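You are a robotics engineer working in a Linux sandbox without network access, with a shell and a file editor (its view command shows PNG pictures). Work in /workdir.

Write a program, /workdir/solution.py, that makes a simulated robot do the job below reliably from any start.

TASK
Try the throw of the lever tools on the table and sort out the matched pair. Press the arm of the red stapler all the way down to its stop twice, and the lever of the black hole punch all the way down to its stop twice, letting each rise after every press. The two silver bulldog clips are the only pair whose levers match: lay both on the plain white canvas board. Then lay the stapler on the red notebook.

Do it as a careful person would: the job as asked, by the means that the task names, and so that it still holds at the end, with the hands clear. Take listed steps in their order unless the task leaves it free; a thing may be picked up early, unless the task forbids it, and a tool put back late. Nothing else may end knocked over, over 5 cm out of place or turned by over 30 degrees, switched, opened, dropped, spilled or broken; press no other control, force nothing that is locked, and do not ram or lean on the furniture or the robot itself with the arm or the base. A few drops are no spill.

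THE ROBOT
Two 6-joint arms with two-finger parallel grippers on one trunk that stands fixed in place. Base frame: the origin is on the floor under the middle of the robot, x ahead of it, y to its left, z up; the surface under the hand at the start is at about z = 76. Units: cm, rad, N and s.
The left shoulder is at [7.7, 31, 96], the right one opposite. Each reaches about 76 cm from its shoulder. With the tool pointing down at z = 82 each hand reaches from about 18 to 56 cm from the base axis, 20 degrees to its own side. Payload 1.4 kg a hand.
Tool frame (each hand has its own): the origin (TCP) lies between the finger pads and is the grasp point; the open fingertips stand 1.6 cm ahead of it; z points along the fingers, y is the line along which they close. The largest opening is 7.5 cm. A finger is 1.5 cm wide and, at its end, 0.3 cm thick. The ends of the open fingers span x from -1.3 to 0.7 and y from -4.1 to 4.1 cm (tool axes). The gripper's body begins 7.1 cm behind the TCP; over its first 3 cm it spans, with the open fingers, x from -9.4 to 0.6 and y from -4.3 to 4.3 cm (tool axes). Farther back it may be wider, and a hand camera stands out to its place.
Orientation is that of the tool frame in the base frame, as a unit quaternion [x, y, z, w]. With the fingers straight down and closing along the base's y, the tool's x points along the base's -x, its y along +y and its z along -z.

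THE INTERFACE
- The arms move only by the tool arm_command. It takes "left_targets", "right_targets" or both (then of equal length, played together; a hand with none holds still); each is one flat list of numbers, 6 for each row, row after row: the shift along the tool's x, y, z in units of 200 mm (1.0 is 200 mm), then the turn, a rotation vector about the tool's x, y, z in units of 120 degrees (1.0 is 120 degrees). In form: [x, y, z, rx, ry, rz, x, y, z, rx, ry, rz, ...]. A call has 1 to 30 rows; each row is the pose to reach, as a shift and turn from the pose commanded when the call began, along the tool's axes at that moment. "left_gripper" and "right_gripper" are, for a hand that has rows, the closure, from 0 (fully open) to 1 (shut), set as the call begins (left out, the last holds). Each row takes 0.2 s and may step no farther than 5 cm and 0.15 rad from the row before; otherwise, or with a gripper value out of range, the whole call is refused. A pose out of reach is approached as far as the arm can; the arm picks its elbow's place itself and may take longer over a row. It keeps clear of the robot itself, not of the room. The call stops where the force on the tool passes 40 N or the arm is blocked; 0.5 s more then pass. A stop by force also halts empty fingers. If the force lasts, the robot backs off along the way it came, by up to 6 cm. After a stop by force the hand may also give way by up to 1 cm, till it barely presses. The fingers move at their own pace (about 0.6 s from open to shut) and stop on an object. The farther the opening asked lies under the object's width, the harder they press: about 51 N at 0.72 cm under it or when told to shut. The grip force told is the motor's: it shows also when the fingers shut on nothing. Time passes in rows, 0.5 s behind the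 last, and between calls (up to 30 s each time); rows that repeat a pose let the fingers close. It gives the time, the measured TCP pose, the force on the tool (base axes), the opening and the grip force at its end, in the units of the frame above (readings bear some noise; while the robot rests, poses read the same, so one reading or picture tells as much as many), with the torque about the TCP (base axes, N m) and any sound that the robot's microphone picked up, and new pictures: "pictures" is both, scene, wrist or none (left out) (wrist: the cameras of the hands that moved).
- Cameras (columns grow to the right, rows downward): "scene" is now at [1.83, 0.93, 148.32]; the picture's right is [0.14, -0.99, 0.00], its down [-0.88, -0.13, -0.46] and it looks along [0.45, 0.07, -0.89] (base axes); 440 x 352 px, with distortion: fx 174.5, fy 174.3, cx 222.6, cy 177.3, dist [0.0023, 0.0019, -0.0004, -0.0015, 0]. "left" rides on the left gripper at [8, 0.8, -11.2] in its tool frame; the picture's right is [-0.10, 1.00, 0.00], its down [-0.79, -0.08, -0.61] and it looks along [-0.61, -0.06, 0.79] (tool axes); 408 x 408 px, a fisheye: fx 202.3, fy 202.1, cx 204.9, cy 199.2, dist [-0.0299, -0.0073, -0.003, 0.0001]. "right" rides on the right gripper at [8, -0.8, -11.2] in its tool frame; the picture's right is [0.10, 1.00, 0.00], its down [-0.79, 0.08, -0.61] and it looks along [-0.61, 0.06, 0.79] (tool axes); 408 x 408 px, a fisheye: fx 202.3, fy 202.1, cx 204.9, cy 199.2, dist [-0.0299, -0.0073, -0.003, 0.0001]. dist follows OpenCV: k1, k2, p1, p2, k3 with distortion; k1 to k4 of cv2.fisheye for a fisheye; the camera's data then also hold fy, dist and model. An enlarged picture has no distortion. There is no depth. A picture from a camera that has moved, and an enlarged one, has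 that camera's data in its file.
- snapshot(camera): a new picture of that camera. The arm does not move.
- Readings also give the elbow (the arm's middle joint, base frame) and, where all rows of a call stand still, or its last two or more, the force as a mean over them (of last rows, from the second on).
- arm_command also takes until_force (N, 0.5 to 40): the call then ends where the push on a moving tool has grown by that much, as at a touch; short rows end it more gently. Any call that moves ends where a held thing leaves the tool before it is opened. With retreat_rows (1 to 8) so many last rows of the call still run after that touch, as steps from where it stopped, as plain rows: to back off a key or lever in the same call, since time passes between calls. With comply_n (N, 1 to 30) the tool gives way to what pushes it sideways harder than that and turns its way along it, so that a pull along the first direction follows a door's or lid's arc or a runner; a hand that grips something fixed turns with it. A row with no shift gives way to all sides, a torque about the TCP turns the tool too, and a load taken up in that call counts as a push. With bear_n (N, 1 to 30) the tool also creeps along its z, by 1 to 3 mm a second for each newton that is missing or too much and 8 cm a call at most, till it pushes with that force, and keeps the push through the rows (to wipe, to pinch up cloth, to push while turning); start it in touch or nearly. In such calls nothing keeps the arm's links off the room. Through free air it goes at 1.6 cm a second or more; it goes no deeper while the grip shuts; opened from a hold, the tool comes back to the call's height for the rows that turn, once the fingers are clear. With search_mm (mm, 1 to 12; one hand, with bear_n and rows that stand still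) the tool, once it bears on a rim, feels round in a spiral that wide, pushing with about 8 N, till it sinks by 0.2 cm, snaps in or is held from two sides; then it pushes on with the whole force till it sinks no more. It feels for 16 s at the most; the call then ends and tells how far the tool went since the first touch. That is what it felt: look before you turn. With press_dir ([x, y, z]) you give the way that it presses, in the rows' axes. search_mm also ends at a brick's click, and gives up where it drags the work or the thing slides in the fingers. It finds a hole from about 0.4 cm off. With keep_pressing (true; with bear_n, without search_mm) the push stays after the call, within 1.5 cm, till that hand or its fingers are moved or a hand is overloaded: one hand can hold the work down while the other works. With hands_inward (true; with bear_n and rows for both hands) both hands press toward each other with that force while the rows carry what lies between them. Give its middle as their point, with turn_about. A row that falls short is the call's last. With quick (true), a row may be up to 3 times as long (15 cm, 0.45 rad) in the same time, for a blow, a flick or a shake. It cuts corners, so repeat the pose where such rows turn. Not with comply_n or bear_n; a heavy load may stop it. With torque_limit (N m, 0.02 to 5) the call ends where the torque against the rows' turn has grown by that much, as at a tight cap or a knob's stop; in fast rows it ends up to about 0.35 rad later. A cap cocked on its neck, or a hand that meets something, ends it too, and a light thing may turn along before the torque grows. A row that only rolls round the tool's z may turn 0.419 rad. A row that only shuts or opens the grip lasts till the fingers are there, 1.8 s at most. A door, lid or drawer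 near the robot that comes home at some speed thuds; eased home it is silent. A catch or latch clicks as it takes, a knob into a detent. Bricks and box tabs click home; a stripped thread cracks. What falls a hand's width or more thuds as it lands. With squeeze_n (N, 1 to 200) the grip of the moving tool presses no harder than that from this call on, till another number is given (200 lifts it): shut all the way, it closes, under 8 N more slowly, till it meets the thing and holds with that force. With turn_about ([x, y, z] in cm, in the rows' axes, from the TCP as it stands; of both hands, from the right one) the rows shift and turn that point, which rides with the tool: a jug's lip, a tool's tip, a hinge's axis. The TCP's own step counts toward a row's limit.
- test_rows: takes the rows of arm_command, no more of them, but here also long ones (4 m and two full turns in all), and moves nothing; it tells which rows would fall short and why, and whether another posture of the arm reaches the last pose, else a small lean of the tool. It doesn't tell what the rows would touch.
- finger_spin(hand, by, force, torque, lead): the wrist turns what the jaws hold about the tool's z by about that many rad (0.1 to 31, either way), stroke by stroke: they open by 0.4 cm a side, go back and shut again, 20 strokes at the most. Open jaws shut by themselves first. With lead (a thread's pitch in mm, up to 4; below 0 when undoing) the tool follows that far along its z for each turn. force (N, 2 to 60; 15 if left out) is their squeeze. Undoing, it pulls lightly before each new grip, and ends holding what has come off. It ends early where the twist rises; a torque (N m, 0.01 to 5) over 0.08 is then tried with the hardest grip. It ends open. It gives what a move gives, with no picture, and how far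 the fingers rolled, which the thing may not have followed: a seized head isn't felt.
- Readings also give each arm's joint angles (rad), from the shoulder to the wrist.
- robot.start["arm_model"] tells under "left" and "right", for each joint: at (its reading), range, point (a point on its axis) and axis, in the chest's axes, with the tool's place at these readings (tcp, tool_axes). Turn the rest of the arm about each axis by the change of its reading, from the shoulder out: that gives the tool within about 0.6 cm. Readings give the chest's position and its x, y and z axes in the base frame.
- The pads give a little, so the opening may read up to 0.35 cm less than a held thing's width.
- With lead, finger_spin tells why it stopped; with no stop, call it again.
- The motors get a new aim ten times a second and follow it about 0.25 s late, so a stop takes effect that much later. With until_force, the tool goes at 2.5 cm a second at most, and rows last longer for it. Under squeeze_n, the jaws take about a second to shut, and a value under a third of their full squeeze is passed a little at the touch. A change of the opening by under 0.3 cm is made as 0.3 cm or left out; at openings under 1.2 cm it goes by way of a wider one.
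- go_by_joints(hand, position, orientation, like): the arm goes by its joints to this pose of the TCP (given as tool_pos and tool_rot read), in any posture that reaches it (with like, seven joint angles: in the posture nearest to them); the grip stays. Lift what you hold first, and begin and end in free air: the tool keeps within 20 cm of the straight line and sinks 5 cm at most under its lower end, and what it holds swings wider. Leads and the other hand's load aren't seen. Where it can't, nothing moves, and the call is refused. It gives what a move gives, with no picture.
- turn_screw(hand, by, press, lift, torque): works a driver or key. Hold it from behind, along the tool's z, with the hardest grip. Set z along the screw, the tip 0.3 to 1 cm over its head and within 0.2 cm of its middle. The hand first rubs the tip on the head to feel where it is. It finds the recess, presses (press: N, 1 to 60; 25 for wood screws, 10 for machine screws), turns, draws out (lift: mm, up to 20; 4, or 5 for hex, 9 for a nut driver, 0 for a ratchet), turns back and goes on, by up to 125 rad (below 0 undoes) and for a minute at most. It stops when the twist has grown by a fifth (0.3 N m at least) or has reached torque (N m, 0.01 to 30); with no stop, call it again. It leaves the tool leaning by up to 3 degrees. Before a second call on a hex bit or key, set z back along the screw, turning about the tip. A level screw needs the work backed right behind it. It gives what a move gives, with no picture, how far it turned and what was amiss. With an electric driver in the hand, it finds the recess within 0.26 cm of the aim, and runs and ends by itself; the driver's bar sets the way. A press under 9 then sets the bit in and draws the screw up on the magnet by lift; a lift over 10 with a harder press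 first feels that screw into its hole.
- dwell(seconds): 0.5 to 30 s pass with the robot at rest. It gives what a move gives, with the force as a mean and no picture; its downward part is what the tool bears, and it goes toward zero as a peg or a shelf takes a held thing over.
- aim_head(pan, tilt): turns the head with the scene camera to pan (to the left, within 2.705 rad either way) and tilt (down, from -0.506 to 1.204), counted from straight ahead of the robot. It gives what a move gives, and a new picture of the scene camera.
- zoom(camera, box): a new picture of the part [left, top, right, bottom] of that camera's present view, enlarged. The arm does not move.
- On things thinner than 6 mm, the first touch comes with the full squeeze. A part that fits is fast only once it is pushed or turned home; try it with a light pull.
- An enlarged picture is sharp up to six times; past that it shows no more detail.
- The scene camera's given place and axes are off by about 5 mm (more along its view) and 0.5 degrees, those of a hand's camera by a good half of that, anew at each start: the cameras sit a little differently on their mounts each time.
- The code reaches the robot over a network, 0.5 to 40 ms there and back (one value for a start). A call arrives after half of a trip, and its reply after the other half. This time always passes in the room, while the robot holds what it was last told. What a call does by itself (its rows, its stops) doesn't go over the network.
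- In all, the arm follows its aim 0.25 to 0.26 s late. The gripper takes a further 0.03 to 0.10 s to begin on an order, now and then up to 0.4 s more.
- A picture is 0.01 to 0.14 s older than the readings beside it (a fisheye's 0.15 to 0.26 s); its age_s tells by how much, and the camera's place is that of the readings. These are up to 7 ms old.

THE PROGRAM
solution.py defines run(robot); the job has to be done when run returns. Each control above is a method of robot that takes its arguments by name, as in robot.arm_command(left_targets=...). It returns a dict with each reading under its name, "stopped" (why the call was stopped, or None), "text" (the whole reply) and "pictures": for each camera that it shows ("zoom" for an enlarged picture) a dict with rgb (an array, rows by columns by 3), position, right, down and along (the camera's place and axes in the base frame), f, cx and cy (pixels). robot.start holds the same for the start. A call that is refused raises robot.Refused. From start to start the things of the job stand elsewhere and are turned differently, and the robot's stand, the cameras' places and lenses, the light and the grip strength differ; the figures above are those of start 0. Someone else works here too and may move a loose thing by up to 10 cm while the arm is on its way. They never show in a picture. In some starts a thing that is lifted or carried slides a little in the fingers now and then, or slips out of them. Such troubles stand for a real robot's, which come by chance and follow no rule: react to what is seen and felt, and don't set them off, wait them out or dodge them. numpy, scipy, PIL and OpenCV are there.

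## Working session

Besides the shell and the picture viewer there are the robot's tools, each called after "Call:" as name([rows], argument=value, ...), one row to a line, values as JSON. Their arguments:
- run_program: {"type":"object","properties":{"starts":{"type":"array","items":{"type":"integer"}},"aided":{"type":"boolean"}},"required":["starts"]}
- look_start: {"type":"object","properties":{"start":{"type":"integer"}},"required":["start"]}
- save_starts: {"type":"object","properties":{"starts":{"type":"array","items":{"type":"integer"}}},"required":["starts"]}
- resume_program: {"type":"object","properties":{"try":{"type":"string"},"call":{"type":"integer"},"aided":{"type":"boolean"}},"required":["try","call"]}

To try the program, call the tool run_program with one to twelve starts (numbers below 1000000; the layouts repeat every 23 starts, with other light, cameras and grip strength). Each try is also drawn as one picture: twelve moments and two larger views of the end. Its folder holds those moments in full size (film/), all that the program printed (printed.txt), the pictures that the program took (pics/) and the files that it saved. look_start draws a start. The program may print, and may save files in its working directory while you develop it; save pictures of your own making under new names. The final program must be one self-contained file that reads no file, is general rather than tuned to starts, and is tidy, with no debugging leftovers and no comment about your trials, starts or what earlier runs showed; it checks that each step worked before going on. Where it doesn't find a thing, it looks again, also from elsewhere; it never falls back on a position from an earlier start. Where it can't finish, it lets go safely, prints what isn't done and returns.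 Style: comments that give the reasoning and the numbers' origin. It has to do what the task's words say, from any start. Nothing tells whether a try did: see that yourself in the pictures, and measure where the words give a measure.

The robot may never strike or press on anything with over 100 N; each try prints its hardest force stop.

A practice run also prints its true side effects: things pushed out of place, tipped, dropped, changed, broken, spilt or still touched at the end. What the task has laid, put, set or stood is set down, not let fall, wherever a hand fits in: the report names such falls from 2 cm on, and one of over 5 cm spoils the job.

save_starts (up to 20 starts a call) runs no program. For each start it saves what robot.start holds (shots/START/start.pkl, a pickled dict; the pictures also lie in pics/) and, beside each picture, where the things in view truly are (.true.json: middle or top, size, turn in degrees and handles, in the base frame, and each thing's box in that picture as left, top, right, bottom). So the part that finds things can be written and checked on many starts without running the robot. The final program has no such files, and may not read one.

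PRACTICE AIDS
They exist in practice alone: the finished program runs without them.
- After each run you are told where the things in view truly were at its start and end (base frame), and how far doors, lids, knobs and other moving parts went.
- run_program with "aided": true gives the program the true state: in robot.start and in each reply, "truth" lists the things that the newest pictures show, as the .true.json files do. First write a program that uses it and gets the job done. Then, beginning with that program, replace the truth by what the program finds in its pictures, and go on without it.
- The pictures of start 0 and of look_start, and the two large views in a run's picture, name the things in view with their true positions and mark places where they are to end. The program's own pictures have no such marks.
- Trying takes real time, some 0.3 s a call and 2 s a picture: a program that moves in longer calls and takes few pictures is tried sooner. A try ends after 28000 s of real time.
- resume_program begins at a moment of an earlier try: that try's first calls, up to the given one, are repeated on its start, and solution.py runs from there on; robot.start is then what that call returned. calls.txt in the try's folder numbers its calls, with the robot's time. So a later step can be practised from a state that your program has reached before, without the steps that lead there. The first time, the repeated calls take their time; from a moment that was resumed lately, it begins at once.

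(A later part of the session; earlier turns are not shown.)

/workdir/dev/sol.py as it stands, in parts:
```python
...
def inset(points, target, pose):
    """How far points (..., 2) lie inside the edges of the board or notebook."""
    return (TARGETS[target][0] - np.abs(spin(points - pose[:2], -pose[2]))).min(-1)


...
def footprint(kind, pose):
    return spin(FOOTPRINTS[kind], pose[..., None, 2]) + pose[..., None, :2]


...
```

View /workdir/runs/036_start334/film.png

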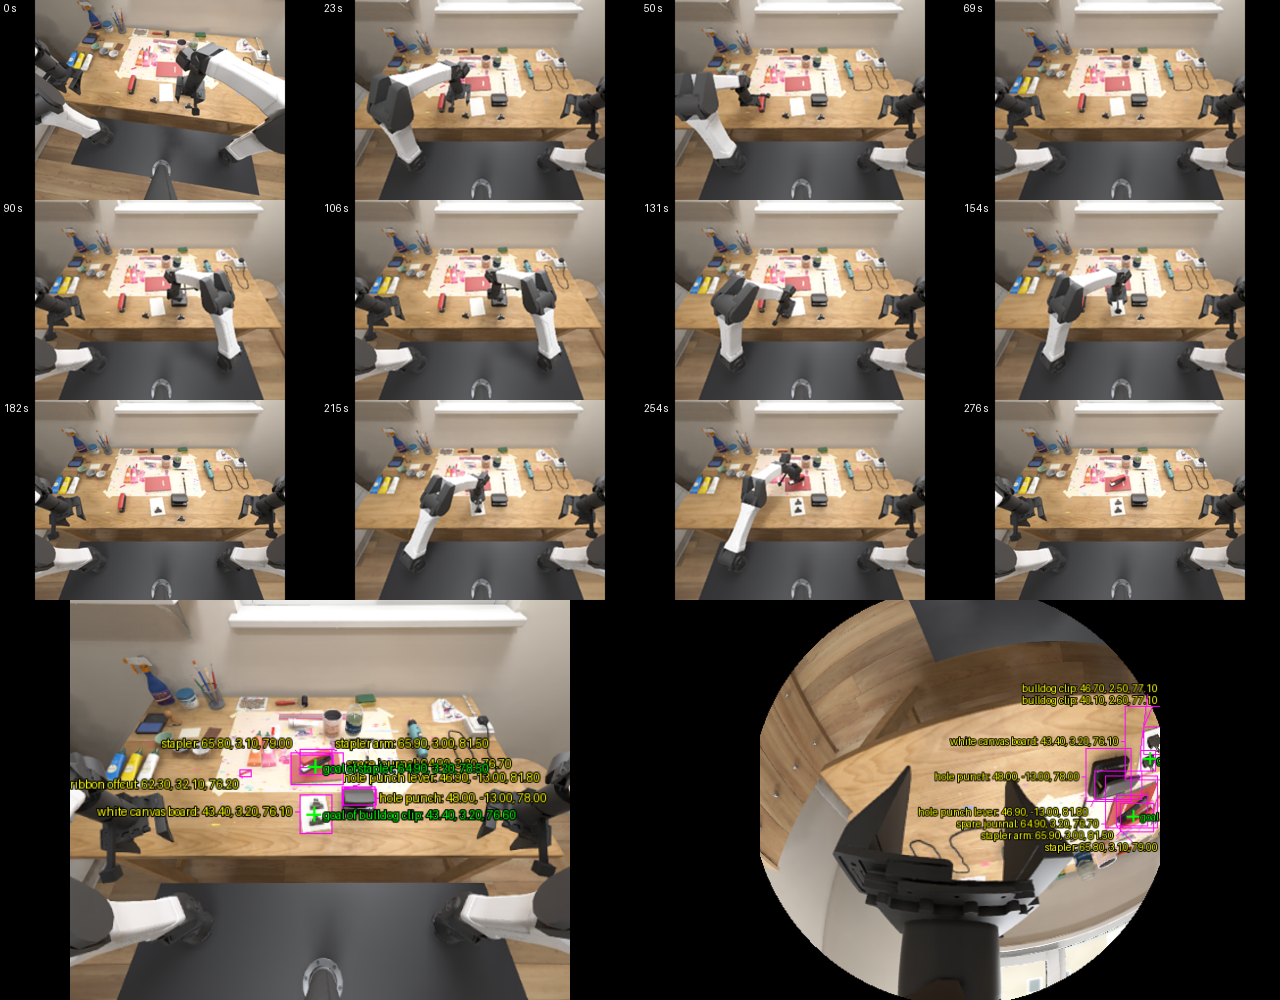

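```bash
cd /workdir && cat > dev/chk.py <<'EOF'
# margins of the true end poses: start, board, clip, clip, notebook, stapler
import sys
def DEBUG(*a): pass
exec(open('/workdir/dev/sol.py').read())
for l in sys.stdin:
    v=[float(x) for x in l.split()]
    if not v: continue
    b,c1,c2,n,s=[np.array([*v[i:i+2],np.radians(v[i+2])]) for i in range(1,16,3)]
    m=lambda k,p,t,q:min(inset(footprint(k,p+(0,0,d)),t,q).min() for d in (0,np.pi))
    print(int(v[0]),'clips inside board by %.1f %.1f'%(m('clip',c1,'board',b),m('clip',c2,'board',b)),'| stapler inside by %.1f, middle by %.1f'%(m('stapler',s,'notebook',n),inset(s[:2],'notebook',n)))
EOF
python dev/chk.py <<'EOF'
350 45.4 -12 130 48.2 -9.5 39 43.2 -13.5 39 71.7 1.4 150 71.4 1.4 -150
330 32.8 6.5 -160 32 9.3 111 34.1 3.4 125 61.6 .5 79 59.6 .6 -11
331 35.2 5 -24 36.4 7.6 -113 34 2.4 64 70.1 1.2 2 68.9 3.3 -43
332 34.4 -5.3 -8 34.9 -1.8 82 33.7 -8.5 -100 57 -4.2 -77 56.3 -4.8 -151
333 39.5 -.1 0 39.6 2.9 89 39.8 -2.5 91 57.3 -6.5 19 58.4 -5.7 -56
334 43.4 3.2 98 40.1 2.6 -171 46.7 2.5 -173 64.9 3.2 -175 65.8 3.1 -56
335 42.3 -4.3 90 45.5 -4.4 -4 39.2 -4.4 178 61.8 -12.2 -92 62.1 -9.9 -2
336 42 -7 -124 45 -9.3 -34 39.4 -5.4 -33 63.7 -14 -170 62.2 -13.3 -50
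337 33.9 3.9 -105 30.7 4.6 164 37 3.3 -16 61.7 -7.2 90 62.5 -6.5 1
338 39.7 -1.4 180 39.9 -4.8 -87 39.4 1.8 90 63.8 -7.9 175 63.8 -7.7 -49
339 38.4 -4 85 41.3 -4.3 175 34.9 -3.6 176 62.3 2.3 -91 62.1 3.7 -17
373 45.4 -12 130 47.6 -10.1 39 42.9 -13.9 41 71.7 1.4 150 71.1 .8 -150
EOF
```

```text
350 clips inside board by 1.5 2.1 | stapler inside by 2.0, middle by 7.2
330 clips inside board by 2.2 1.4 | stapler inside by 1.0, middle by 7.2
331 clips inside board by 2.4 2.3 | stapler inside by -0.1, middle by 6.4
332 clips inside board by 1.8 1.9 | stapler inside by 2.0, middle by 7.1
333 clips inside board by 2.3 2.1 | stapler inside by 2.4, middle by 6.2
334 clips inside board by 1.9 1.3 | stapler inside by 1.5, middle by 6.6
335 clips inside board by 1.9 2.1 | stapler inside by 2.8, middle by 5.2
336 clips inside board by 1.5 2.2 | stapler inside by 0.9, middle by 6.1
337 clips inside board by 2.0 2.1 | stapler inside by 2.2, middle by 6.8
338 clips inside board by 1.8 2.1 | stapler inside by 0.9, middle by 7.5
339 clips inside board by 2.4 1.7 | stapler inside by 2.3, middle by 6.1
373 clips inside board by 2.3 2.1 | stapler inside by 2.0, middle by 7.3
```

Call:
run_program(starts=[340,341,342,343,344,345,346,347,348,349,351,352])

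```text
start 340: the program ran to its end; ended at 302 s after 185 calls; force stops 0; side effects: none; picture: runs/037_start340/film.png
truly, at the start (base frame, cm): stapler arm middle [39.3, 26.2, 80.1], turned to -0.0 degrees (shut 0.0, open 9.0); hole punch lever middle [46.9, -13.0, 81.8], turned to -0.0 degrees (shut 0.0, open 16.0); bulldog clip middle [30.8, 21.8, 76.8], turned 44.0 degrees; white canvas board middle [36.2, 9.9, 76.1], turned -58.0 degrees; bulldog clip middle [33.8, -3.9, 76.8], turned 160.0 degrees; stapler middle [39.3, 26.1, 77.6], turned 77.0 degrees; spare journal middle [70.4, 3.5, 76.7], turned 176.0 degrees; clip lever middle [31.7, 22.6, 77.3], turned to -31.0 degrees (shut -31.0, open 30.0); clip lever middle [32.7, -3.5, 77.3], turned to -31.0 degrees (shut -31.0, open 30.0); hole punch middle [48.0, -13.0, 78.0], turned -90.0 degrees; ribbon offcut middle [62.3, 32.1, 76.2], its own corners [[60.5, 33.8, 76.2], [62.9, 29.9, 76.2], [64.1, 30.4, 76.2], [61.8, 34.3, 76.2]], 100% lying open
truly, at the end (base frame, cm): stapler arm middle [70.0, 5.3, 81.5], turned to -0.0 degrees (shut 0.0, open 9.0); hole punch lever middle [46.9, -13.0, 81.8], turned to -0.0 degrees (shut 0.0, open 16.0); bulldog clip middle [33.4, 8.2, 77.1], turned 32.0 degrees; white canvas board middle [36.2, 9.9, 76.1], turned -58.0 degrees; bulldog clip middle [39.0, 11.7, 77.1], turned -149.0 degrees; stapler middle [70.1, 5.2, 79.0], turned 132.0 degrees; spare journal middle [70.4, 3.5, 76.7], turned 176.0 degrees; clip lever middle [38.0, 11.1, 77.6], turned to -31.0 degrees (shut -31.0, open 30.0); clip lever middle [34.5, 8.9, 77.6], turned to -31.0 degrees (shut -31.0, open 30.0); hole punch middle [48.0, -13.0, 78.0], turned -90.0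 degrees; ribbon offcut middle [62.3, 32.1, 76.2], its own corners [[60.5, 33.8, 76.2], [62.9, 29.9, 76.2], [64.1, 30.4, 76.2], [61.8, 34.3, 76.2]], 100% lying open
truly, parts that move: stapler arm turns from 0 (shut) to 9 (open) degrees: -0 at the start, -0 to 9 on the way, -0 at the end; hole punch lever turns from 0 (shut) to 16 (open) degrees: -0 at the start, -0 to 16 on the way, -0 at the end; clip lever turns from -31 (shut) to 30 (open) degrees: -31 at the start, -31 to -31 on the way, -31 at the end; clip lever turns from -31 (shut) to 30 (open) degrees: -31 at the start, -31 to -31 on the way, -31 at the end; wide flat brush bristles turns from -45 (shut) to 45 (open) degrees: 0.1 at the start, 0.1 to 0.1 on the way, 0.1 at the end; clip lever turns from -31 (shut) to 30 (open) degrees: -31 at the start, -31 to -31 on the way, -31 at the end; clip lever turns from -31 (shut) to 30 (open) degrees: -31 at the start, -31 to -31 on the way, -31 at the end; clip lever turns from -31 (shut) to 30 (open) degrees: -31 at the start, -31 to -31 on the way, -31 at the end
Done: both levers pressed twice, both clips on the board, the stapler on the notebook.

start 341: the program ran to its end; ended at 261 s after 159 calls; force stops 0; side effects: none; picture: runs/037_start341/film.png
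truly, at the start (base frame, cm): stapler arm middle [39.8, 24.1, 80.1], turned to -0.0 degrees (shut 0.0, open 9.0); hole punch lever middle [41.9, -18.0, 81.8], turned to -0.0 degrees (shut 0.0, open 16.0); bulldog clip middle [24.8, -1.3, 76.8], turned -117.0 degrees; white canvas board middle [41.8, -0.4, 76.1], turned -179.0 degrees; bulldog clip middle [25.6, -16.7, 76.8], turned 120.0 degrees; stapler middle [39.7, 24.1, 77.6], turned 19.0 degrees; spare journal middle [62.1, -6.4, 76.7], turned 1.0 degrees; clip lever middle [25.0, -15.7, 77.3], turned to -31.0 degrees (shut -31.0, open 30.0); clip lever middle [24.3, -2.3, 77.3], turned to -31.0 degrees (shut -31.0, open 30.0); hole punch middle [43.0, -18.0, 78.0], turned -90.0 degrees; wide flat brush middle [59.7, -24.1, 76.7], turned 0.0 degrees; ribbon offcut middle [57.3, 27.1, 76.2], its own corners [[55.5, 28.8, 76.2], [57.8, 24.9, 76.2], [59.1, 25.5, 76.2], [56.8, 29.3, 76.2]], 100% lying open; large white paint tube middle [57.8, 66.6, 77.3], turned -91.0 degrees
truly, at the end (base frame, cm): stapler arm middle [61.6, -5.6, 81.5], turned to -0.0 degrees (shut 0.0, open 9.0); hole punch lever middle [41.9, -18.0, 81.8], turned to -0.0 degrees (shut 0.0, open 16.0); bulldog clip middle [41.8, -3.6, 77.1], turned -91.0 degrees; white canvas board middle [41.8, -0.4, 76.1], turned -179.0 degrees; bulldog clip middle [41.7, 2.6, 77.1], turned 91.0 degrees; stapler middle [61.6, -5.7, 79.0], turned 76.0 degrees; spare journal middle [62.1, -6.4, 76.7], turned 1.0 degrees; hole punch middle [43.0, -18.0, 78.0], turned -90.0 degrees; ribbon offcut middle [57.3, 27.1, 76.2], its own corners [[55.5, 28.8, 76.2], [57.8, 24.9, 76.2], [59.1, 25.5, 76.2], [56.8, 29.3, 76.2]], 100% lying open
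truly, parts that move: stapler arm turns from 0 (shut) to 9 (open) degrees: -0 at the start, -0 to 9 on the way, -0 at the end; hole punch lever turns from 0 (shut) to 16 (open) degrees: -0 at the start, -0 to 16 on the way, -0 at the end; clip lever turns from -31 (shut) to 30 (open) degrees: -31 at the start, -31 to -31 on the way, -31 at the end; clip lever turns from -31 (shut) to 30 (open) degrees: -31 at the start, -31 to -31 on the way, -31 at the end; wide flat brush bristles turns from -45 (shut) to 45 (open) degrees: 0.1 at the start, 0.1 to 0.1 on the way, 0.1 at the end; clip lever turns from -31 (shut) to 30 (open) degrees: -31 at the start, -31 to -31 on the way, -31 at the end; clip lever turns from -31 (shut) to 30 (open) degrees: -31 at the start, -31 to -31 on the way, -31 at the end; clip lever turns from -31 (shut) to 30 (open) degrees: -31 at the start, -31 to -31 on the way, -31 at the end
Done: both levers pressed twice, both clips on the board, the stapler on the notebook.

start 342: the program ran to its end; ended at 262 s after 158 calls; force stops 0; side effects: none; picture: runs/037_start342/film.png
truly, at the start (base frame, cm): stapler arm middle [39.2, 14.9, 80.1], turned to -0.0 degrees (shut 0.0, open 9.0); hole punch lever middle [41.9, -18.0, 81.8], turned to -0.0 degrees (shut 0.0, open 16.0); bulldog clip middle [28.4, 18.4, 76.8], turned -17.0 degrees; white canvas board middle [33.3, -1.5, 76.1], turned 70.0 degrees; bulldog clip middle [24.5, -18.1, 76.8], turned 29.0 degrees; stapler middle [39.2, 15.0, 77.6], turned -106.0 degrees; spare journal middle [62.6, -6.5, 76.7], turned 18.0 degrees; clip lever middle [25.5, -17.5, 77.3], turned to -31.0 degrees (shut -31.0, open 30.0); hole punch middle [43.0, -18.0, 78.0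], turned -90.0 degrees; clip lever middle [29.5, 18.1, 77.3], turned to -31.0 degrees (shut -31.0, open 30.0); wide flat brush middle [59.7, -24.1, 76.7], turned 0.0 degrees; ribbon offcut middle [57.3, 27.1, 76.2], its own corners [[55.5, 28.8, 76.2], [57.8, 24.9, 76.2], [59.1, 25.5, 76.2], [56.8, 29.3, 76.2]], 100% lying open; large white paint tube middle [57.8, 66.6, 77.3], turned -91.0 degrees
truly, at the end (base frame, cm): stapler arm middle [62.1, -5.6, 81.5], turned to -0.0 degrees (shut 0.0, open 9.0); hole punch lever middle [41.9, -18.0, 81.8], turned to -0.0 degrees (shut 0.0, open 16.0); bulldog clip middle [36.3, -3.9, 77.1], turned -20.0 degrees; white canvas board middle [33.3, -1.5, 76.1], turned 70.0 degrees; bulldog clip middle [30.2, -0.5, 77.1], turned -20.0 degrees; stapler middle [62.0, -5.5, 79.0], turned -42.0 degrees; spare journal middle [62.6, -6.5, 76.7], turned 18.0 degrees; hole punch middle [43.0, -18.0, 78.0], turned -90.0 degrees; ribbon offcut middle [57.3, 27.1, 76.2], its own corners [[55.5, 28.8, 76.2], [57.8, 24.9, 76.2], [59.1, 25.5, 76.2], [56.8, 29.3, 76.2]], 100% lying open
truly, parts that move: stapler arm turns from 0 (shut) to 9 (open) degrees: -0 at the start, -0 to 9 on the way, -0 at the end; hole punch lever turns from 0 (shut) to 16 (open) degrees: -0 at the start, -0 to 16 on the way, -0 at the end; clip lever turns from -31 (shut) to 30 (open) degrees: -31 at the start, -31 to -31 on the way, -31 at the end; clip lever turns from -31 (shut) to 30 (open) degrees: -31 at the start, -31 to -31 on the way, -31 at the end; wide flat brush bristles turns from -45 (shut) to 45 (open) degrees: 0.1 at the start, 0.1 to 0.1 on the way, 0.1 at the end; clip lever turns from -31 (shut) to 30 (open) degrees: -31 at the start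, -31 to -31 on the way, -31 at the end; clip lever turns from -31 (shut) to 30 (open) degrees: -31 at the start, -31 to -31 on the way, -31 at the end; clip lever turns from -31 (shut) to 30 (open) degrees: -31 at the start, -31 to -31 on the way, -31 at the end
Setback: the clip is not where it was
Done: both levers pressed twice, both clips on the board, the stapler on the notebook.

start 343: the program ran to its end; ended at 256 s after 153 calls; force stops 0; side effects: none; picture: runs/037_start343/film.png
truly, at the start (base frame, cm): stapler arm middle [44.5, 22.4, 80.1], turned to -0.0 degrees (shut 0.0, open 9.0); hole punch lever middle [41.9, -13.0, 81.8], turned to -0.0 degrees (shut 0.0, open 16.0); bulldog clip middle [36.8, 20.5, 76.8], turned 143.0 degrees; white canvas board middle [30.3, 7.0, 76.1], turned 111.0 degrees; bulldog clip middle [43.1, 7.5, 76.8], turned -93.0 degrees; stapler middle [44.5, 22.5, 77.6], turned -83.0 degrees; spare journal middle [63.1, -0.7, 76.7], turned 20.0 degrees; clip lever middle [35.9, 21.2, 77.3], turned to -31.0 degrees (shut -31.0, open 30.0); hole punch middle [43.0, -13.0, 78.0], turned -90.0 degrees; clip lever middle [43.0, 6.3, 77.3], turned to -31.0 degrees (shut -31.0, open 30.0); large pink paint tube middle [68.2, 23.7, 77.4], turned -82.0 degrees; wide flat brush middle [59.7, -19.1, 76.7], turned 0.0 degrees; large peach paint tube middle [68.6, 29.0, 77.4], turned -90.0 degrees
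truly, at the end (base frame, cm): stapler arm middle [62.2, -1.2, 81.5], turned to -0.0 degrees (shut 0.0, open 9.0); hole punch lever middle [41.9, -13.0, 81.8], turned to -0.0 degrees (shut 0.0, open 16.0); bulldog clip middle [32.4, 7.7, 77.1], turned -160.0 degrees; white canvas board middle [30.3, 7.0, 76.1], turned 111.0 degrees; bulldog clip middle [27.0, 5.7, 77.1], turned -159.0 degrees; stapler middle [62.1, -1.1, 79.0], turned -55.0 degrees; spare journal middle [63.1, -0.7, 76.7], turned 20.0 degrees; ribbon offcut middle [57.3, 32.1, 76.2], its own corners [[55.5, 33.8, 76.2], [57.9, 29.9, 76.2], [59.1, 30.5, 76.2], [56.8, 34.3, 76.2]], 100% lying open; clip lever middle [31.3, 7.3, 77.6], turned to -31.0 degrees (shut -31.0, open 30.0); hole punch middle [43.0, -13.0, 78.0], turned -90.0 degrees; clip lever middle [25.9, 5.3, 77.6], turned to -31.0 degrees (shut -31.0, open 30.0)
truly, parts that move: stapler arm turns from 0 (shut) to 9 (open) degrees: -0 at the start, -0 to 9 on the way, -0 at the end; hole punch lever turns from 0 (shut) to 16 (open) degrees: -0 at the start, -0 to 16 on the way, -0 at the end; clip lever turns from -31 (shut) to 30 (open) degrees: -31 at the start, -31 to -31 on the way, -31 at the end; clip lever turns from -31 (shut) to 30 (open) degrees: -31 at the start, -31 to -31 on the way, -31 at the end; clip lever turns from -31 (shut) to 30 (open) degrees: -31 at the start, -31 to -31 on the way, -31 at the end; wide flat brush bristles turns from -45 (shut) to 45 (open) degrees: 0.1 at the start, 0.1 to 0.1 on the way, 0.1 at the end; clip lever turns from -31 (shut) to 30 (open) degrees: -31 at the start, -31 to -31 on the way, -31 at the end; clip lever turns from -31 (shut) to 30 (open) degrees: -31 at the start, -31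 to -31 on the way, -31 at the end
Setback: the clip is not where it was
Done: both levers pressed twice, both clips on the board, the stapler on the notebook.

start 344: the program ran to its end; ended at 241 s after 148 calls; force stops 0; side effects: none; picture: runs/037_start344/film.png
truly, at the start (base frame, cm): stapler arm middle [34.4, 21.5, 80.1], turned to -0.0 degrees (shut 0.0, open 9.0); hole punch lever middle [36.9, -18.0, 81.8], turned to -0.0 degrees (shut 0.0, open 16.0); bulldog clip middle [24.8, 2.5, 76.8], turned 166.0 degrees; white canvas board middle [35.4, 1.9, 76.2], turned 45.0 degrees; bulldog clip middle [26.2, -22.0, 76.8], turned 146.0 degrees; stapler middle [34.4, 21.6, 77.6], turned -109.0 degrees; spare journal middle [57.0, 0.3, 76.7], turned -167.0 degrees; clip lever middle [25.2, -21.3, 77.3], turned to -31.0 degrees (shut -31.0, open 30.0); clip lever middle [23.6, 2.7, 77.3], turned to -31.0 degrees (shut -31.0, open 30.0); hole punch middle [38.0, -18.0, 78.0], turned -90.0 degrees; ribbon offcut middle [52.3, 27.1, 76.2], its own corners [[50.5, 28.8, 76.2], [52.8, 25.0, 76.2], [54.1, 25.5, 76.2], [51.8, 29.3, 76.2]], 100% lying open; wide flat brush middle [54.7, -24.1, 76.7], turned 0.0 degrees; large pink paint tube middle [63.2, 18.7, 77.4], turned -82.0 degrees; large peach paint tube middle [63.6, 24.0, 77.4], turned -90.0 degrees
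truly, at the end (base frame, cm): stapler arm middle [56.4, -0.5, 81.5], turned to -0.0 degrees (shut 0.0, open 9.0); hole punch lever middle [36.9, -18.0, 81.8], turned to -0.0 degrees (shut 0.0, open 16.0); bulldog clip middle [33.2, 4.1, 77.2], turned 135.0 degrees; white canvas board middle [35.2, 1.9, 76.2], turned 45.0 degrees; bulldog clip middle [37.5, -0.1, 77.2], turned 136.0 degrees; stapler middle [56.4, -0.4, 79.0], turned -92.0 degrees; spare journal middle [57.0, 0.3, 76.7], turned -167.0 degrees; hole punch middle [38.0, -18.0, 78.0], turned -90.0 degrees; ribbon offcut middle [52.3, 27.1, 76.2], its own corners [[50.5, 28.8, 76.2], [52.8, 25.0, 76.2], [54.1, 25.5, 76.2], [51.8, 29.3, 76.2]], 100% lying open; wide flat brush middle [54.7, -24.1, 76.7], turned 0.0 degrees; clip lever middle [32.4, 4.9, 77.6], turned to -31.0 degrees (shut -31.0, open 30.0); large white paint tube middle [52.8, 66.6, 77.3], turned -91.0 degrees; white mixing dish middle [63.5, 47.0, 77.7], turned -90.0 degrees
truly, parts that move: stapler arm turns from 0 (shut) to 9 (open) degrees: -0 at the start, -0 to 9 on the way, -0 at the end; hole punch lever turns from 0 (shut) to 16 (open) degrees: -0 at the start, -0 to 16 on the way, -0 at the end; clip lever turns from -31 (shut) to 30 (open) degrees: -31 at the start, -31 to -31 on the way, -31 at the end; clip lever turns from -31 (shut) to 30 (open) degrees: -31 at the start, -31 to -31 on the way, -31 at the end; wide flat brush bristles turns from -45 (shut) to 45 (open) degrees: 0.1 at the start, 0.1 to 0.1 on the way, 0.1 at the end; clip lever turns from -31 (shut) to 30 (open) degrees: -31 at the start, -31 to -31 on the way, -31 at the end; clip lever turns from -31 (shut) to 30 (open) degrees: -31 at the start,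 -31 to -31 on the way, -31 at the end; clip lever turns from -31 (shut) to 30 (open) degrees: -31 at the start, -31 to -31 on the way, -31 at the end
Done: both levers pressed twice, both clips on the board, the stapler on the notebook.

start 345: the program ran to its end; ended at 265 s after 155 calls; force stops 0; side effects: none; picture: runs/037_start345/film.png
truly, at the start (base frame, cm): stapler arm middle [46.7, 19.5, 80.1], turned to -0.0 degrees (shut 0.0, open 9.0); hole punch lever middle [46.9, -23.0, 81.8], turned to -0.0 degrees (shut 0.0, open 16.0); bulldog clip middle [30.1, -1.4, 76.8], turned -70.0 degrees; white canvas board middle [39.5, 2.0, 76.1], turned -175.0 degrees; bulldog clip middle [29.8, -21.5, 76.8], turned 104.0 degrees; stapler middle [46.8, 19.4, 77.6], turned 123.0 degrees; spare journal middle [64.1, -6.4, 76.7], turned 85.0 degrees; clip lever middle [29.5, -20.3, 77.3], turned to -31.0 degrees (shut -31.0, open 30.0); clip lever middle [30.5, -2.5, 77.3], turned to -31.0 degrees (shut -31.0, open 30.0); hole punch middle [48.0, -23.0, 78.0], turned -90.0 degrees
truly, at the end (base frame, cm): stapler arm middle [64.5, -3.2, 81.5], turned to -0.0 degrees (shut 0.0, open 9.0); hole punch lever middle [46.9, -23.0, 81.8], turned to -0.0 degrees (shut 0.0, open 16.0); bulldog clip middle [40.0, 5.9, 77.1], turned -87.0 degrees; white canvas board middle [39.5, 2.0, 76.1], turned -175.0 degrees; bulldog clip middle [39.6, -1.3, 77.1], turned 94.0 degrees; stapler middle [64.6, -3.2, 79.0], turned 175.0 degrees; spare journal middle [64.1, -6.4, 76.7], turned 85.0 degrees; hole punch middle [48.0, -23.0, 78.0], turned -90.0 degrees; clip lever middle [40.1, 4.7, 77.6], turned to -31.0 degrees (shut -31.0, open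 30.0)
truly, parts that move: stapler arm turns from 0 (shut) to 9 (open) degrees: -0 at the start, -0 to 9 on the way, -0 at the end; hole punch lever turns from 0 (shut) to 16 (open) degrees: -0 at the start, -0 to 16 on the way, -0 at the end; clip lever turns from -31 (shut) to 30 (open) degrees: -31 at the start, -31 to -31 on the way, -31 at the end; clip lever turns from -31 (shut) to 30 (open) degrees: -31 at the start, -31 to -31 on the way, -31 at the end; clip lever turns from -31 (shut) to 30 (open) degrees: -31 at the start, -31 to -31 on the way, -31 at the end; wide flat brush bristles turns from -45 (shut) to 45 (open) degrees: 0.1 at the start, 0.1 to 0.1 on the way, 0.1 at the end; clip lever turns from -31 (shut) to 30 (open) degrees: -31 at the start, -31 to -31 on the way, -31 at the end; clip lever turns from -31 (shut) to 30 (open) degrees: -31 at the start, -31 to -31 on the way, -31 at the end
Done: both levers pressed twice, both clips on the board, the stapler on the notebook.

start 346: the program ran to its end; ended at 247 s after 148 calls; force stops 0; side effects: none; picture: runs/037_start346/film.png
truly, at the start (base frame, cm): stapler arm middle [40.9, 10.9, 80.2], turned to -0.0 degrees (shut 0.0, open 9.0); hole punch lever middle [36.9, -23.0, 81.8], turned to -0.0 degrees (shut 0.0, open 16.0); bulldog clip middle [34.4, 14.1, 76.8], turned -55.0 degrees; white canvas board middle [31.6, -7.6, 76.1], turned -66.0 degrees; bulldog clip middle [28.1, -21.2, 76.8], turned -169.0 degrees; stapler middle [40.9, 11.0, 77.7], turned -90.0 degrees; spare journal middle [58.6, -12.9, 76.7], turned -92.0 degrees; clip lever middle [35.1, 13.2, 77.3], turned to -31.0 degrees (shut -31.0, open 30.0); clip lever middle [26.9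, -21.5, 77.3], turned to -31.0 degrees (shut -31.0, open 30.0); hole punch middle [38.0, -23.0, 78.0], turned -90.0 degrees; ribbon offcut middle [52.3, 22.1, 76.2], its own corners [[50.5, 23.8, 76.2], [52.8, 19.9, 76.2], [54.1, 20.5, 76.2], [51.8, 24.3, 76.2]], 100% lying open; wide flat brush middle [54.7, -29.1, 76.7], turned 0.0 degrees; large pink paint tube middle [63.2, 13.7, 77.4], turned -82.0 degrees; large peach paint tube middle [63.6, 19.0, 77.4], turned -90.0 degrees; tube cap middle [69.3, 10.8, 77.9], turned 100.0 degrees
truly, at the end (base frame, cm): stapler arm middle [57.9, -13.6, 81.5], turned to -0.0 degrees (shut 0.0, open 9.0); hole punch lever middle [36.9, -23.0, 81.8], turned to -0.0 degrees (shut 0.0, open 16.0); bulldog clip middle [34.6, -6.2, 77.1], turned 22.0 degrees; white canvas board middle [31.6, -7.6, 76.1], turned -66.0 degrees; bulldog clip middle [28.8, -8.9, 77.1], turned -157.0 degrees; stapler middle [58.0, -13.6, 79.0], turned -167.0 degrees; spare journal middle [58.6, -12.9, 76.7], turned -92.0 degrees; hole punch middle [38.0, -23.0, 78.0], turned -90.0 degrees; clip lever middle [27.8, -9.3, 77.6], turned to -31.0 degrees (shut -31.0, open 30.0); wide flat brush middle [54.7, -29.1, 76.7], turned 0.0 degrees; ribbon offcut middle [52.3, 22.1, 76.2], its own corners [[50.5, 23.8, 76.2], [52.8, 19.9, 76.2], [54.1, 20.5, 76.2], [51.8, 24.3, 76.2]], 100% lying open; large white paint tube middle [52.8, 61.6, 77.3], turned -91.0 degrees; clip lever middle [35.7, -5.7, 77.6], turned to -31.0 degrees (shut -31.0, open 30.0); white mixing dish middle [63.5, 42.0, 77.7], turned -90.0 degrees; large yellow paint tube middle [52.8, 68.4, 77.3], turned -90.0 degrees
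truly, parts that move: stapler arm turns from 0 (shut) to 9 (open) degrees: -0 at the start, -0 to 9 on the way, -0 at the end; hole punch lever turns from 0 (shut) to 16 (open) degrees: -0 at the start, -0 to 16 on the way, -0 at the end; clip lever turns from -31 (shut) to 30 (open) degrees: -31 at the start, -31 to -31 on the way, -31 at the end; clip lever turns from -31 (shut) to 30 (open) degrees: -31 at the start, -31 to -31 on the way, -31 at the end; wide flat brush bristles turns from -45 (shut) to 45 (open) degrees: 0.1 at the start, 0.1 to 0.1 on the way, 0.1 at the end; clip lever turns from -31 (shut) to 30 (open) degrees: -31 at the start, -31 to -31 on the way, -31 at the end; clip lever turns from -31 (shut) to 30 (open) degrees: -31 at the start, -31 to -31 on the way, -31 at the end; clip lever turns from -31 (shut) to 30 (open) degrees: -31 at the start, -31 to -31 on the way, -31 at the end
Done: both levers pressed twice, both clips on the board, the stapler on the notebook.

start 347: the program ran to its end; ended at 281 s after 169 calls; force stops 0; side effects: none; picture: runs/037_start347/film.png
truly, at the start (base frame, cm): stapler arm middle [44.4, 19.6, 80.1], turned to -0.0 degrees (shut 0.0, open 9.0); hole punch lever middle [46.9, -18.0, 81.8], turned to -0.0 degrees (shut 0.0, open 16.0); bulldog clip middle [31.9, 21.4, 76.8], turned -38.0 degrees; white canvas board middle [47.7, -4.8, 76.2], turned -86.0 degrees; bulldog clip middle [39.5, 3.9, 76.8], turned 162.0 degrees; stapler middle [44.4, 19.7, 77.6], turned -90.0 degrees; spare journal middle [66.8, -3.1, 76.7], turned 178.0 degrees; clip lever middle [38.4, 4.2, 77.3], turned to -31.0 degrees (shut -31.0, open 30.0); hole punch middle [48.0, -18.0, 78.0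], turned -90.0 degrees; clip lever middle [32.8, 20.6, 77.3], turned to -31.0 degrees (shut -31.0, open 30.0)
truly, at the end (base frame, cm): stapler arm middle [66.9, -1.9, 81.5], turned to -0.0 degrees (shut 0.0, open 9.0); hole punch lever middle [46.9, -18.0, 81.8], turned to -0.0 degrees (shut 0.0, open 16.0); bulldog clip middle [51.6, -4.9, 77.2], turned 3.0 degrees; white canvas board middle [47.7, -4.6, 76.2], turned -86.0 degrees; bulldog clip middle [44.3, -4.9, 77.1], turned -175.0 degrees; stapler middle [66.8, -1.8, 79.0], turned -46.0 degrees; spare journal middle [66.8, -3.1, 76.7], turned 178.0 degrees; hole punch middle [48.0, -18.0, 78.0], turned -90.0 degrees
truly, parts that move: stapler arm turns from 0 (shut) to 9 (open) degrees: -0 at the start, -0 to 9 on the way, -0 at the end; hole punch lever turns from 0 (shut) to 16 (open) degrees: -0 at the start, -0 to 16 on the way, -0 at the end; clip lever turns from -31 (shut) to 30 (open) degrees: -31 at the start, -31 to -31 on the way, -31 at the end; clip lever turns from -31 (shut) to 30 (open) degrees: -31 at the start, -31 to -31 on the way, -31 at the end; clip lever turns from -31 (shut) to 30 (open) degrees: -31 at the start, -31 to -31 on the way, -31 at the end; wide flat brush bristles turns from -45 (shut) to 45 (open) degrees: 0.1 at the start, 0.1 to 0.1 on the way, 0.1 at the end; clip lever turns from -31 (shut) to 30 (open) degrees: -31 at the start, -31 to -31 on the way, -31 at the end; clip lever turns from -31 (shut) to 30 (open) degrees: -31 at the start, -31 to -31 on the way, -31 at the end
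Setback: the stapler is not where it was
Done: both levers pressed twice, both clips on the board, the stapler on the notebook.

start 348: the program ran to its end; ended at 269 s after 168 calls; force stops 0; side effects: none; picture: runs/037_start348/film.png
truly, at the start (base frame, cm): stapler arm middle [40.7, 23.8, 80.1], turned to -0.0 degrees (shut 0.0, open 9.0); hole punch lever middle [41.9, -23.0, 81.8], turned to -0.0 degrees (shut 0.0, open 16.0); bulldog clip middle [26.9, -3.7, 76.8], turned 151.0 degrees; white canvas board middle [37.4, -4.9, 76.1], turned 94.0 degrees; bulldog clip middle [31.4, -17.3, 76.8], turned -34.0 degrees; stapler middle [40.6, 23.7, 77.6], turned 67.0 degrees; spare journal middle [60.1, -5.6, 76.7], turned -4.0 degrees; clip lever middle [32.4, -18.0, 77.3], turned to -31.0 degrees (shut -31.0, open 30.0); clip lever middle [25.9, -3.1, 77.3], turned to -31.0 degrees (shut -31.0, open 30.0); hole punch middle [43.0, -23.0, 78.0], turned -90.0 degrees; ribbon offcut middle [57.3, 22.1, 76.2], its own corners [[55.5, 23.8, 76.2], [57.8, 19.9, 76.2], [59.1, 20.5, 76.2], [56.8, 24.3, 76.2]], 100% lying open; wide flat brush middle [59.7, -29.1, 76.7], turned 0.0 degrees
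truly, at the end (base frame, cm): stapler arm middle [59.8, -6.0, 81.5], turned to -0.0 degrees (shut 0.0, open 9.0); hole punch lever middle [41.9, -23.0, 81.8], turned to -0.0 degrees (shut 0.0, open 16.0); bulldog clip middle [34.4, -5.2, 77.1], turned -175.0 degrees; white canvas board middle [37.4, -4.9, 76.1], turned 95.0 degrees; bulldog clip middle [40.3, -4.7, 77.1], turned 4.0 degrees; stapler middle [59.8, -6.1, 79.0], turned 72.0 degrees; spare journal middle [60.1, -5.6, 76.7], turned -4.0 degrees; hole punch middle [43.0, -23.0, 78.0], turned -90.0 degrees; clip lever middle [33.2, -5.3, 77.6], turned to -31.0 degrees (shut -31.0, open 30.0); wide flat brush middle [59.7, -29.1, 76.7], turned 0.0 degrees; large white paint tube middle [57.8, 61.6, 77.3], turned -91.0 degrees; ribbon offcut middle [57.3, 22.1, 76.2], its own corners [[55.5, 23.8, 76.2], [57.8, 19.9, 76.2], [59.1, 20.5, 76.2], [56.8, 24.3, 76.2]], 100% lying open
truly, parts that move: stapler arm turns from 0 (shut) to 9 (open) degrees: -0 at the start, -0 to 9 on the way, -0 at the end; hole punch lever turns from 0 (shut) to 16 (open) degrees: -0 at the start, -0 to 16 on the way, -0 at the end; clip lever turns from -31 (shut) to 30 (open) degrees: -31 at the start, -31 to -31 on the way, -31 at the end; clip lever turns from -31 (shut) to 30 (open) degrees: -31 at the start, -31 to -31 on the way, -31 at the end; clip lever turns from -31 (shut) to 30 (open) degrees: -31 at the start, -31 to -31 on the way, -31 at the end; wide flat brush bristles turns from -45 (shut) to 45 (open) degrees: 0.1 at the start, 0.1 to 0.1 on the way, 0.1 at the end; clip lever turns from -31 (shut) to 30 (open) degrees: -31 at the start, -31 to -31 on the way, -31 at the end; clip lever turns from -31 (shut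) to 30 (open) degrees: -31 at the start, -31 to -31 on the way, -31 at the end
Setback: the right arm stopped: stopped in row 5 (right hand): the held thing left the tool; the commanded pose is now the measured one
Done: both levers pressed twice, both clips on the board, the stapler on the notebook.

start 349: the program ran to its end; ended at 262 s after 154 calls; force stops 0; side effects: none; picture: runs/037_start349/film.png
truly, at the start (base frame, cm): stapler arm middle [37.1, 18.8, 80.1], turned to -0.0 degrees (shut 0.0, open 9.0); hole punch lever middle [41.9, -23.0, 81.8], turned to -0.0 degrees (shut 0.0, open 16.0); bulldog clip middle [42.8, 2.0, 76.8], turned -27.0 degrees; white canvas board middle [38.0, -6.4, 76.1], turned -111.0 degrees; bulldog clip middle [30.9, -15.3, 76.8], turned -136.0 degrees; stapler middle [37.2, 18.7, 77.6], turned 113.0 degrees; spare journal middle [64.2, -11.4, 76.7], turned -164.0 degrees; clip lever middle [30.1, -16.2, 77.3], turned to -31.0 degrees (shut -31.0, open 30.0); hole punch middle [43.0, -23.0, 78.0], turned -90.0 degrees; clip lever middle [43.8, 1.5, 77.3], turned to -31.0 degrees (shut -31.0, open 30.0); large white paint tube middle [57.8, 61.6, 77.3], turned -91.0 degrees; wide flat brush middle [59.7, -29.1, 76.7], turned 0.0 degrees; ribbon offcut middle [57.3, 22.1, 76.2], its own corners [[55.5, 23.8, 76.2], [57.8, 19.9, 76.2], [59.1, 20.5, 76.2], [56.8, 24.3, 76.2]], 100% lying open
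truly, at the end (base frame, cm): stapler arm middle [64.2, -11.7, 81.5], turned to -0.0 degrees (shut 0.0, open 9.0); hole punch lever middle [41.9, -23.0, 81.8], turned to -0.0 degrees (shut 0.0, open 16.0); bulldog clip middle [35.0, -5.3, 77.1], turned -22.0 degrees; white canvas board middle [38.0, -6.4, 76.1], turned -111.0 degrees; bulldog clip middle [40.9, -7.4, 77.1], turned 158.0 degrees; stapler middle [64.3, -11.8, 79.0], turned 136.0 degrees; spare journal middle [64.2, -11.4, 76.7], turned -164.0 degrees; hole punch middle [43.0, -23.0, 78.0], turned -90.0 degrees; ribbon offcut middle [57.3, 22.1, 76.2], its own corners [[55.5, 23.8, 76.2], [57.8, 19.9, 76.2], [59.1, 20.5, 76.2], [56.8, 24.3, 76.2]], 100% lying open; large white paint tube middle [57.8, 61.6, 77.3], turned -91.0 degrees; clip lever middle [36.1, -5.7, 77.6], turned to -31.0 degrees (shut -31.0, open 30.0); clip lever middle [39.8, -7.0, 77.6], turned to -31.0 degrees (shut -31.0, open 30.0); wide flat brush middle [59.7, -29.1, 76.7], turned 0.0 degrees
truly, parts that move: stapler arm turns from 0 (shut) to 9 (open) degrees: -0 at the start, -0 to 9 on the way, -0 at the end; hole punch lever turns from 0 (shut) to 16 (open) degrees: -0 at the start, -0 to 16 on the way, -0 at the end; clip lever turns from -31 (shut) to 30 (open) degrees: -31 at the start, -31 to -31 on the way, -31 at the end; clip lever turns from -31 (shut) to 30 (open) degrees: -31 at the start, -31 to -31 on the way, -31 at the end; clip lever turns from -31 (shut) to 30 (open) degrees: -31 at the start, -31 to -31 on the way, -31 at the end; wide flat brush bristles turns from -45 (shut) to 45 (open) degrees: 0.1 at the start, 0.1 to 0.1 on the way, 0.1 at the end; clip lever turns from -31 (shut) to 30 (open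) degrees: -31 at the start, -31 to -31 on the way, -31 at the end; clip lever turns from -31 (shut) to 30 (open) degrees: -31 at the start, -31 to -31 on the way, -31 at the end
Done: both levers pressed twice, both clips on the board, the stapler on the notebook.

start 351: the program ran to its end; ended at 276 s after 164 calls; force stops 0; side effects: none; picture: runs/037_start351/film.png
truly, at the start (base frame, cm): stapler arm middle [34.5, 26.1, 80.1], turned to -0.0 degrees (shut 0.0, open 9.0); hole punch lever middle [41.9, -13.0, 81.8], turned to -0.0 degrees (shut 0.0, open 16.0); bulldog clip middle [38.1, 15.6, 76.8], turned 68.0 degrees; white canvas board middle [38.6, 2.4, 76.1], turned 114.0 degrees; bulldog clip middle [31.0, -9.1, 76.8], turned 138.0 degrees; stapler middle [34.6, 26.2, 77.6], turned -162.0 degrees; spare journal middle [62.9, -1.9, 76.7], turned -172.0 degrees; clip lever middle [30.2, -8.3, 77.3], turned to -31.0 degrees (shut -31.0, open 30.0); clip lever middle [38.5, 16.7, 77.3], turned to -31.0 degrees (shut -31.0, open 30.0); hole punch middle [43.0, -13.0, 78.0], turned -90.0 degrees; wide flat brush middle [59.7, -19.1, 76.7], turned 0.0 degrees
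truly, at the end (base frame, cm): stapler arm middle [61.7, -2.5, 81.5], turned to -0.0 degrees (shut 0.0, open 9.0); hole punch lever middle [41.9, -13.0, 81.8], turned to -0.0 degrees (shut 0.0, open 16.0); bulldog clip middle [41.7, 4.7, 77.1], turned 24.0 degrees; white canvas board middle [38.6, 2.4, 76.1], turned 114.0 degrees; bulldog clip middle [36.8, 1.5, 77.1], turned 39.0 degrees; stapler middle [61.8, -2.6, 79.0], turned 128.0 degrees; spare journal middle [62.9, -1.9, 76.7], turned -172.0 degrees; ribbon offcut middle [57.3, 32.1, 76.2], its own corners [[55.5, 33.8, 76.2], [57.9, 29.9, 76.2], [59.1, 30.5, 76.2], [56.8, 34.3, 76.2]], 100% lying open; hole punch middle [43.0, -13.0, 78.0], turned -90.0 degrees
truly, parts that move: stapler arm turns from 0 (shut) to 9 (open) degrees: -0 at the start, -0 to 9 on the way, -0 at the end; hole punch lever turns from 0 (shut) to 16 (open) degrees: -0 at the start, -0 to 16 on the way, -0 at the end; clip lever turns from -31 (shut) to 30 (open) degrees: -31 at the start, -31 to -31 on the way, -31 at the end; clip lever turns from -31 (shut) to 30 (open) degrees: -31 at the start, -31 to -31 on the way, -31 at the end; clip lever turns from -31 (shut) to 30 (open) degrees: -31 at the start, -31 to -31 on the way, -31 at the end; wide flat brush bristles turns from -45 (shut) to 45 (open) degrees: 0.1 at the start, 0.1 to 0.1 on the way, 0.1 at the end; clip lever turns from -31 (shut) to 30 (open) degrees: -31 at the start, -31 to -31 on the way, -31 at the end; clip lever turns from -31 (shut) to 30 (open) degrees: -31 at the start, -31 to -31 on the way, -31 at the end
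Setback: the stapler is not where it was
Done: both levers pressed twice, both clips on the board, the stapler on the notebook.

start 352: the program ran to its end; ended at 242 s after 148 calls; force stops 0; side effects: none; picture: runs/037_start352/film.png
truly, at the start (base frame, cm): stapler arm middle [39.8, 30.0, 80.1], turned to -0.0 degrees (shut 0.0, open 9.0); hole punch lever middle [41.9, -13.0, 81.8], turned to -0.0 degrees (shut 0.0, open 16.0); bulldog clip middle [31.1, 17.5, 76.8], turned 157.0 degrees; white canvas board middle [40.3, 8.1, 76.2], turned 57.0 degrees; bulldog clip middle [27.8, -13.1, 76.8], turned 177.0 degrees; stapler middle [39.9, 29.9, 77.6], turned 144.0 degrees; spare journal middle [62.5, 0.2, 76.7], turned -92.0 degrees; clip lever middle [26.6, -13.0, 77.3], turned to -31.0 degrees (shut -31.0, open 30.0); clip lever middle [30.0, 18.0, 77.3], turned to -31.0 degrees (shut -31.0, open 30.0); hole punch middle [43.0, -13.0, 78.0], turned -90.0 degrees; ribbon offcut middle [57.3, 32.1, 76.2], its own corners [[55.5, 33.8, 76.2], [57.9, 29.9, 76.2], [59.1, 30.5, 76.2], [56.8, 34.3, 76.2]], 100% lying open; wide flat brush middle [59.7, -19.1, 76.7], turned 0.0 degrees; large pink paint tube middle [68.2, 23.7, 77.4], turned -82.0 degrees
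truly, at the end (base frame, cm): stapler arm middle [61.2, 0.8, 81.5], turned to -0.0 degrees (shut 0.0, open 9.0); hole punch lever middle [41.9, -13.0, 81.8], turned to -0.0 degrees (shut 0.0, open 16.0); bulldog clip middle [37.4, 9.8, 77.1], turned 146.0 degrees; white canvas board middle [40.3, 8.1, 76.2], turned 57.0 degrees; bulldog clip middle [42.5, 6.7, 77.2], turned 145.0 degrees; stapler middle [61.3, 0.7, 79.0], turned 164.0 degrees; spare journal middle [62.5, 0.2, 76.7], turned -92.0 degrees; clip lever middle [36.4, 10.5, 77.6], turned to -31.0 degrees (shut -31.0, open 30.0); ribbon offcut middle [57.3, 32.1, 76.2], its own corners [[55.5, 33.8, 76.2], [57.9, 29.9, 76.2], [59.1, 30.5, 76.2], [56.8, 34.3, 76.2]], 100% lying open; hole punch middle [43.0, -13.0, 78.0], turned -90.0 degrees; clip lever middle [41.5, 7.3, 77.6], turned to -31.0 degrees (shut -31.0, open 30.0)
truly, parts that move: stapler arm turns from 0 (shut) to 9 (open) degrees: -0 at the start, -0 to 9 on the way, -0 at the end; hole punch lever turns from 0 (shut) to 16 (open) degrees: -0 at the start, -0 to 16 on the way, -0 at the end; clip lever turns from -31 (shut) to 30 (open) degrees: -31 at the start, -31 to -31 on the way, -31 at the end; clip lever turns from -31 (shut) to 30 (open) degrees: -31 at the start, -31 to -31 on the way, -31 at the end; wide flat brush bristles turns from -45 (shut) to 45 (open) degrees: 0.1 at the start, 0.1 to 0.1 on the way, 0.1 at the end; clip lever turns from -31 (shut) to 30 (open) degrees: -31 at the start, -31 to -31 on the way, -31 at the end; clip lever turns from -31 (shut) to 30 (open) degrees: -31 at the start, -31 to -31 on the way, -31 at the end; clip lever turns from -31 (shut) to 30 (open) degrees: -31 at the start, -31 to -31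 on the way, -31 at the end
Done: both levers pressed twice, both clips on the board, the stapler on the notebook.
```

```bash
cd /workdir && python dev/chk.py <<'EOF'
340 36.2 9.9 -58 33.4 8.2 32 39 11.7 -149 70.4 3.5 176 70.1 5.2 132
341 41.8 -.4 -179 41.8 -3.6 -91 41.7 2.6 91 62.1 -6.4 1 61.6 -5.7 76
342 33.3 -1.5 70 36.3 -3.9 -20 30.2 -.5 -20 62.6 -6.5 18 62 -5.5 -42
343 30.3 7 111 32.4 7.7 -160 27 5.7 -159 63.1 -.7 20 62.1 -1.1 -55
344 35.2 1.9 45 33.2 4.1 135 37.5 -.1 136 57 .3 -167 56.4 -.4 -92
345 39.5 2 -175 40 5.9 -87 39.6 -1.3 94 64.1 -6.4 85 64.6 -3.2 175
346 31.6 -7.6 -66 34.6 -6.2 22 28.8 -8.9 -157 58.6 -12.9 -92 58 -13.6 -167
347 47.7 -4.6 -86 51.6 -4.9 3 44.3 -4.9 -175 66.8 -3.1 178 66.8 -1.8 -46
348 37.4 -4.9 95 34.4 -5.2 -175 40.3 -4.7 4 60.1 -5.6 -4 59.8 -6.1 72
349 38 -6.4 -111 35 -5.3 -22 40.9 -7.4 158 64.2 -11.4 -164 64.3 -11.8 136
351 38.6 2.4 114 41.7 4.7 24 36.8 1.5 39 62.9 -1.9 -172 61.8 -2.6 128
352 40.3 8.1 57 37.4 9.8 146 42.5 6.7 145 62.5 .2 -92 61.3 .7 164
EOF
cat dev/un.py; for s in 036_start331 036_start333 036_start337 036_start334 037_start342 037_start343 037_start347 037_start348 037_start351; do echo $s $(grep aim_head runs/$s/calls.txt | cut -d' ' -f1 | tr '\n' ' '); done; cmp solution.py dev/final_v3.py && cmp solution.py runs/037_start352/solution.py && echo same
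```

```text
340 clips inside board by 2.0 1.9 | stapler inside by 0.5, middle by 7.1
341 clips inside board by 2.0 2.3 | stapler inside by 2.1, middle by 7.0
342 clips inside board by 1.2 2.0 | stapler inside by 2.0, middle by 7.2
343 clips inside board by 2.3 1.8 | stapler inside by 2.8, middle by 6.4
344 clips inside board by 2.3 2.2 | stapler inside by 2.2, middle by 6.8
345 clips inside board by 1.4 2.0 | stapler inside by 2.5, middle by 4.3
346 clips inside board by 1.9 2.2 | stapler inside by 2.2, middle by 6.8
347 clips inside board by 1.4 1.8 | stapler inside by 0.9, middle by 7.5
348 clips inside board by 2.3 2.3 | stapler inside by 2.3, middle by 7.2
349 clips inside board by 2.1 2.2 | stapler inside by 2.2, middle by 7.5
351 clips inside board by 1.5 1.9 | stapler inside by 1.1, middle by 6.3
352 clips inside board by 1.9 2.4 | stapler inside by 1.6, middle by 7.0
# surveys of an unaided try, from its saved pictures
import sys,glob,json,os
src=''.join(open(f'/workdir/src/{n}.py').read() for n in('1_head','2_cam','3_find'))
def DEBUG(*a): pass
exec(src)
d=glob.glob('/workdir/runs/'+sys.argv[1])[0]+'/pics/'
def cam(f):
    c=json.load(open(f[:-4]+'.json')); c={k:(np.array(v,float) if isinstance(v,list) else v) for k,v in c.items()}
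    c.setdefault('f',c.get('fx')); c['rgb']=cv2.imread(f)[...,::-1].copy(); return c
fs=sorted(glob.glob(d+'*.png')); th={}
for i,f in enumerate(fs):
    if 'scene' in f and i+4<len(fs) and 'zoom' in fs[i+1] and int(sys.argv[2])<=int(os.path.basename(f)[:3])<=int(sys.argv[3]):
        th=find_things(make_map(cam(f),[cam(g) for g in fs[i+1:i+5]]),th)
        print(os.path.basename(f),{k:np.round(v,1).tolist() for k,v in th.items() if k in sys.argv[4:]})
036_start331 3 32 65 75 104 133 158
036_start333 3 31 59 76 86 103 131 158 184
036_start337 3 32 62 89 99 129 160
036_start334 3 31 61 90 105 135 166
037_start342 3 32 59 87 97 124 154
037_start343 3 31 60 70 96 122 149
037_start347 3 19 46 78 107 136 165
037_start348 3 35 63 90 105 133 164
037_start351 3 19 43 72 101 130 160
same
```

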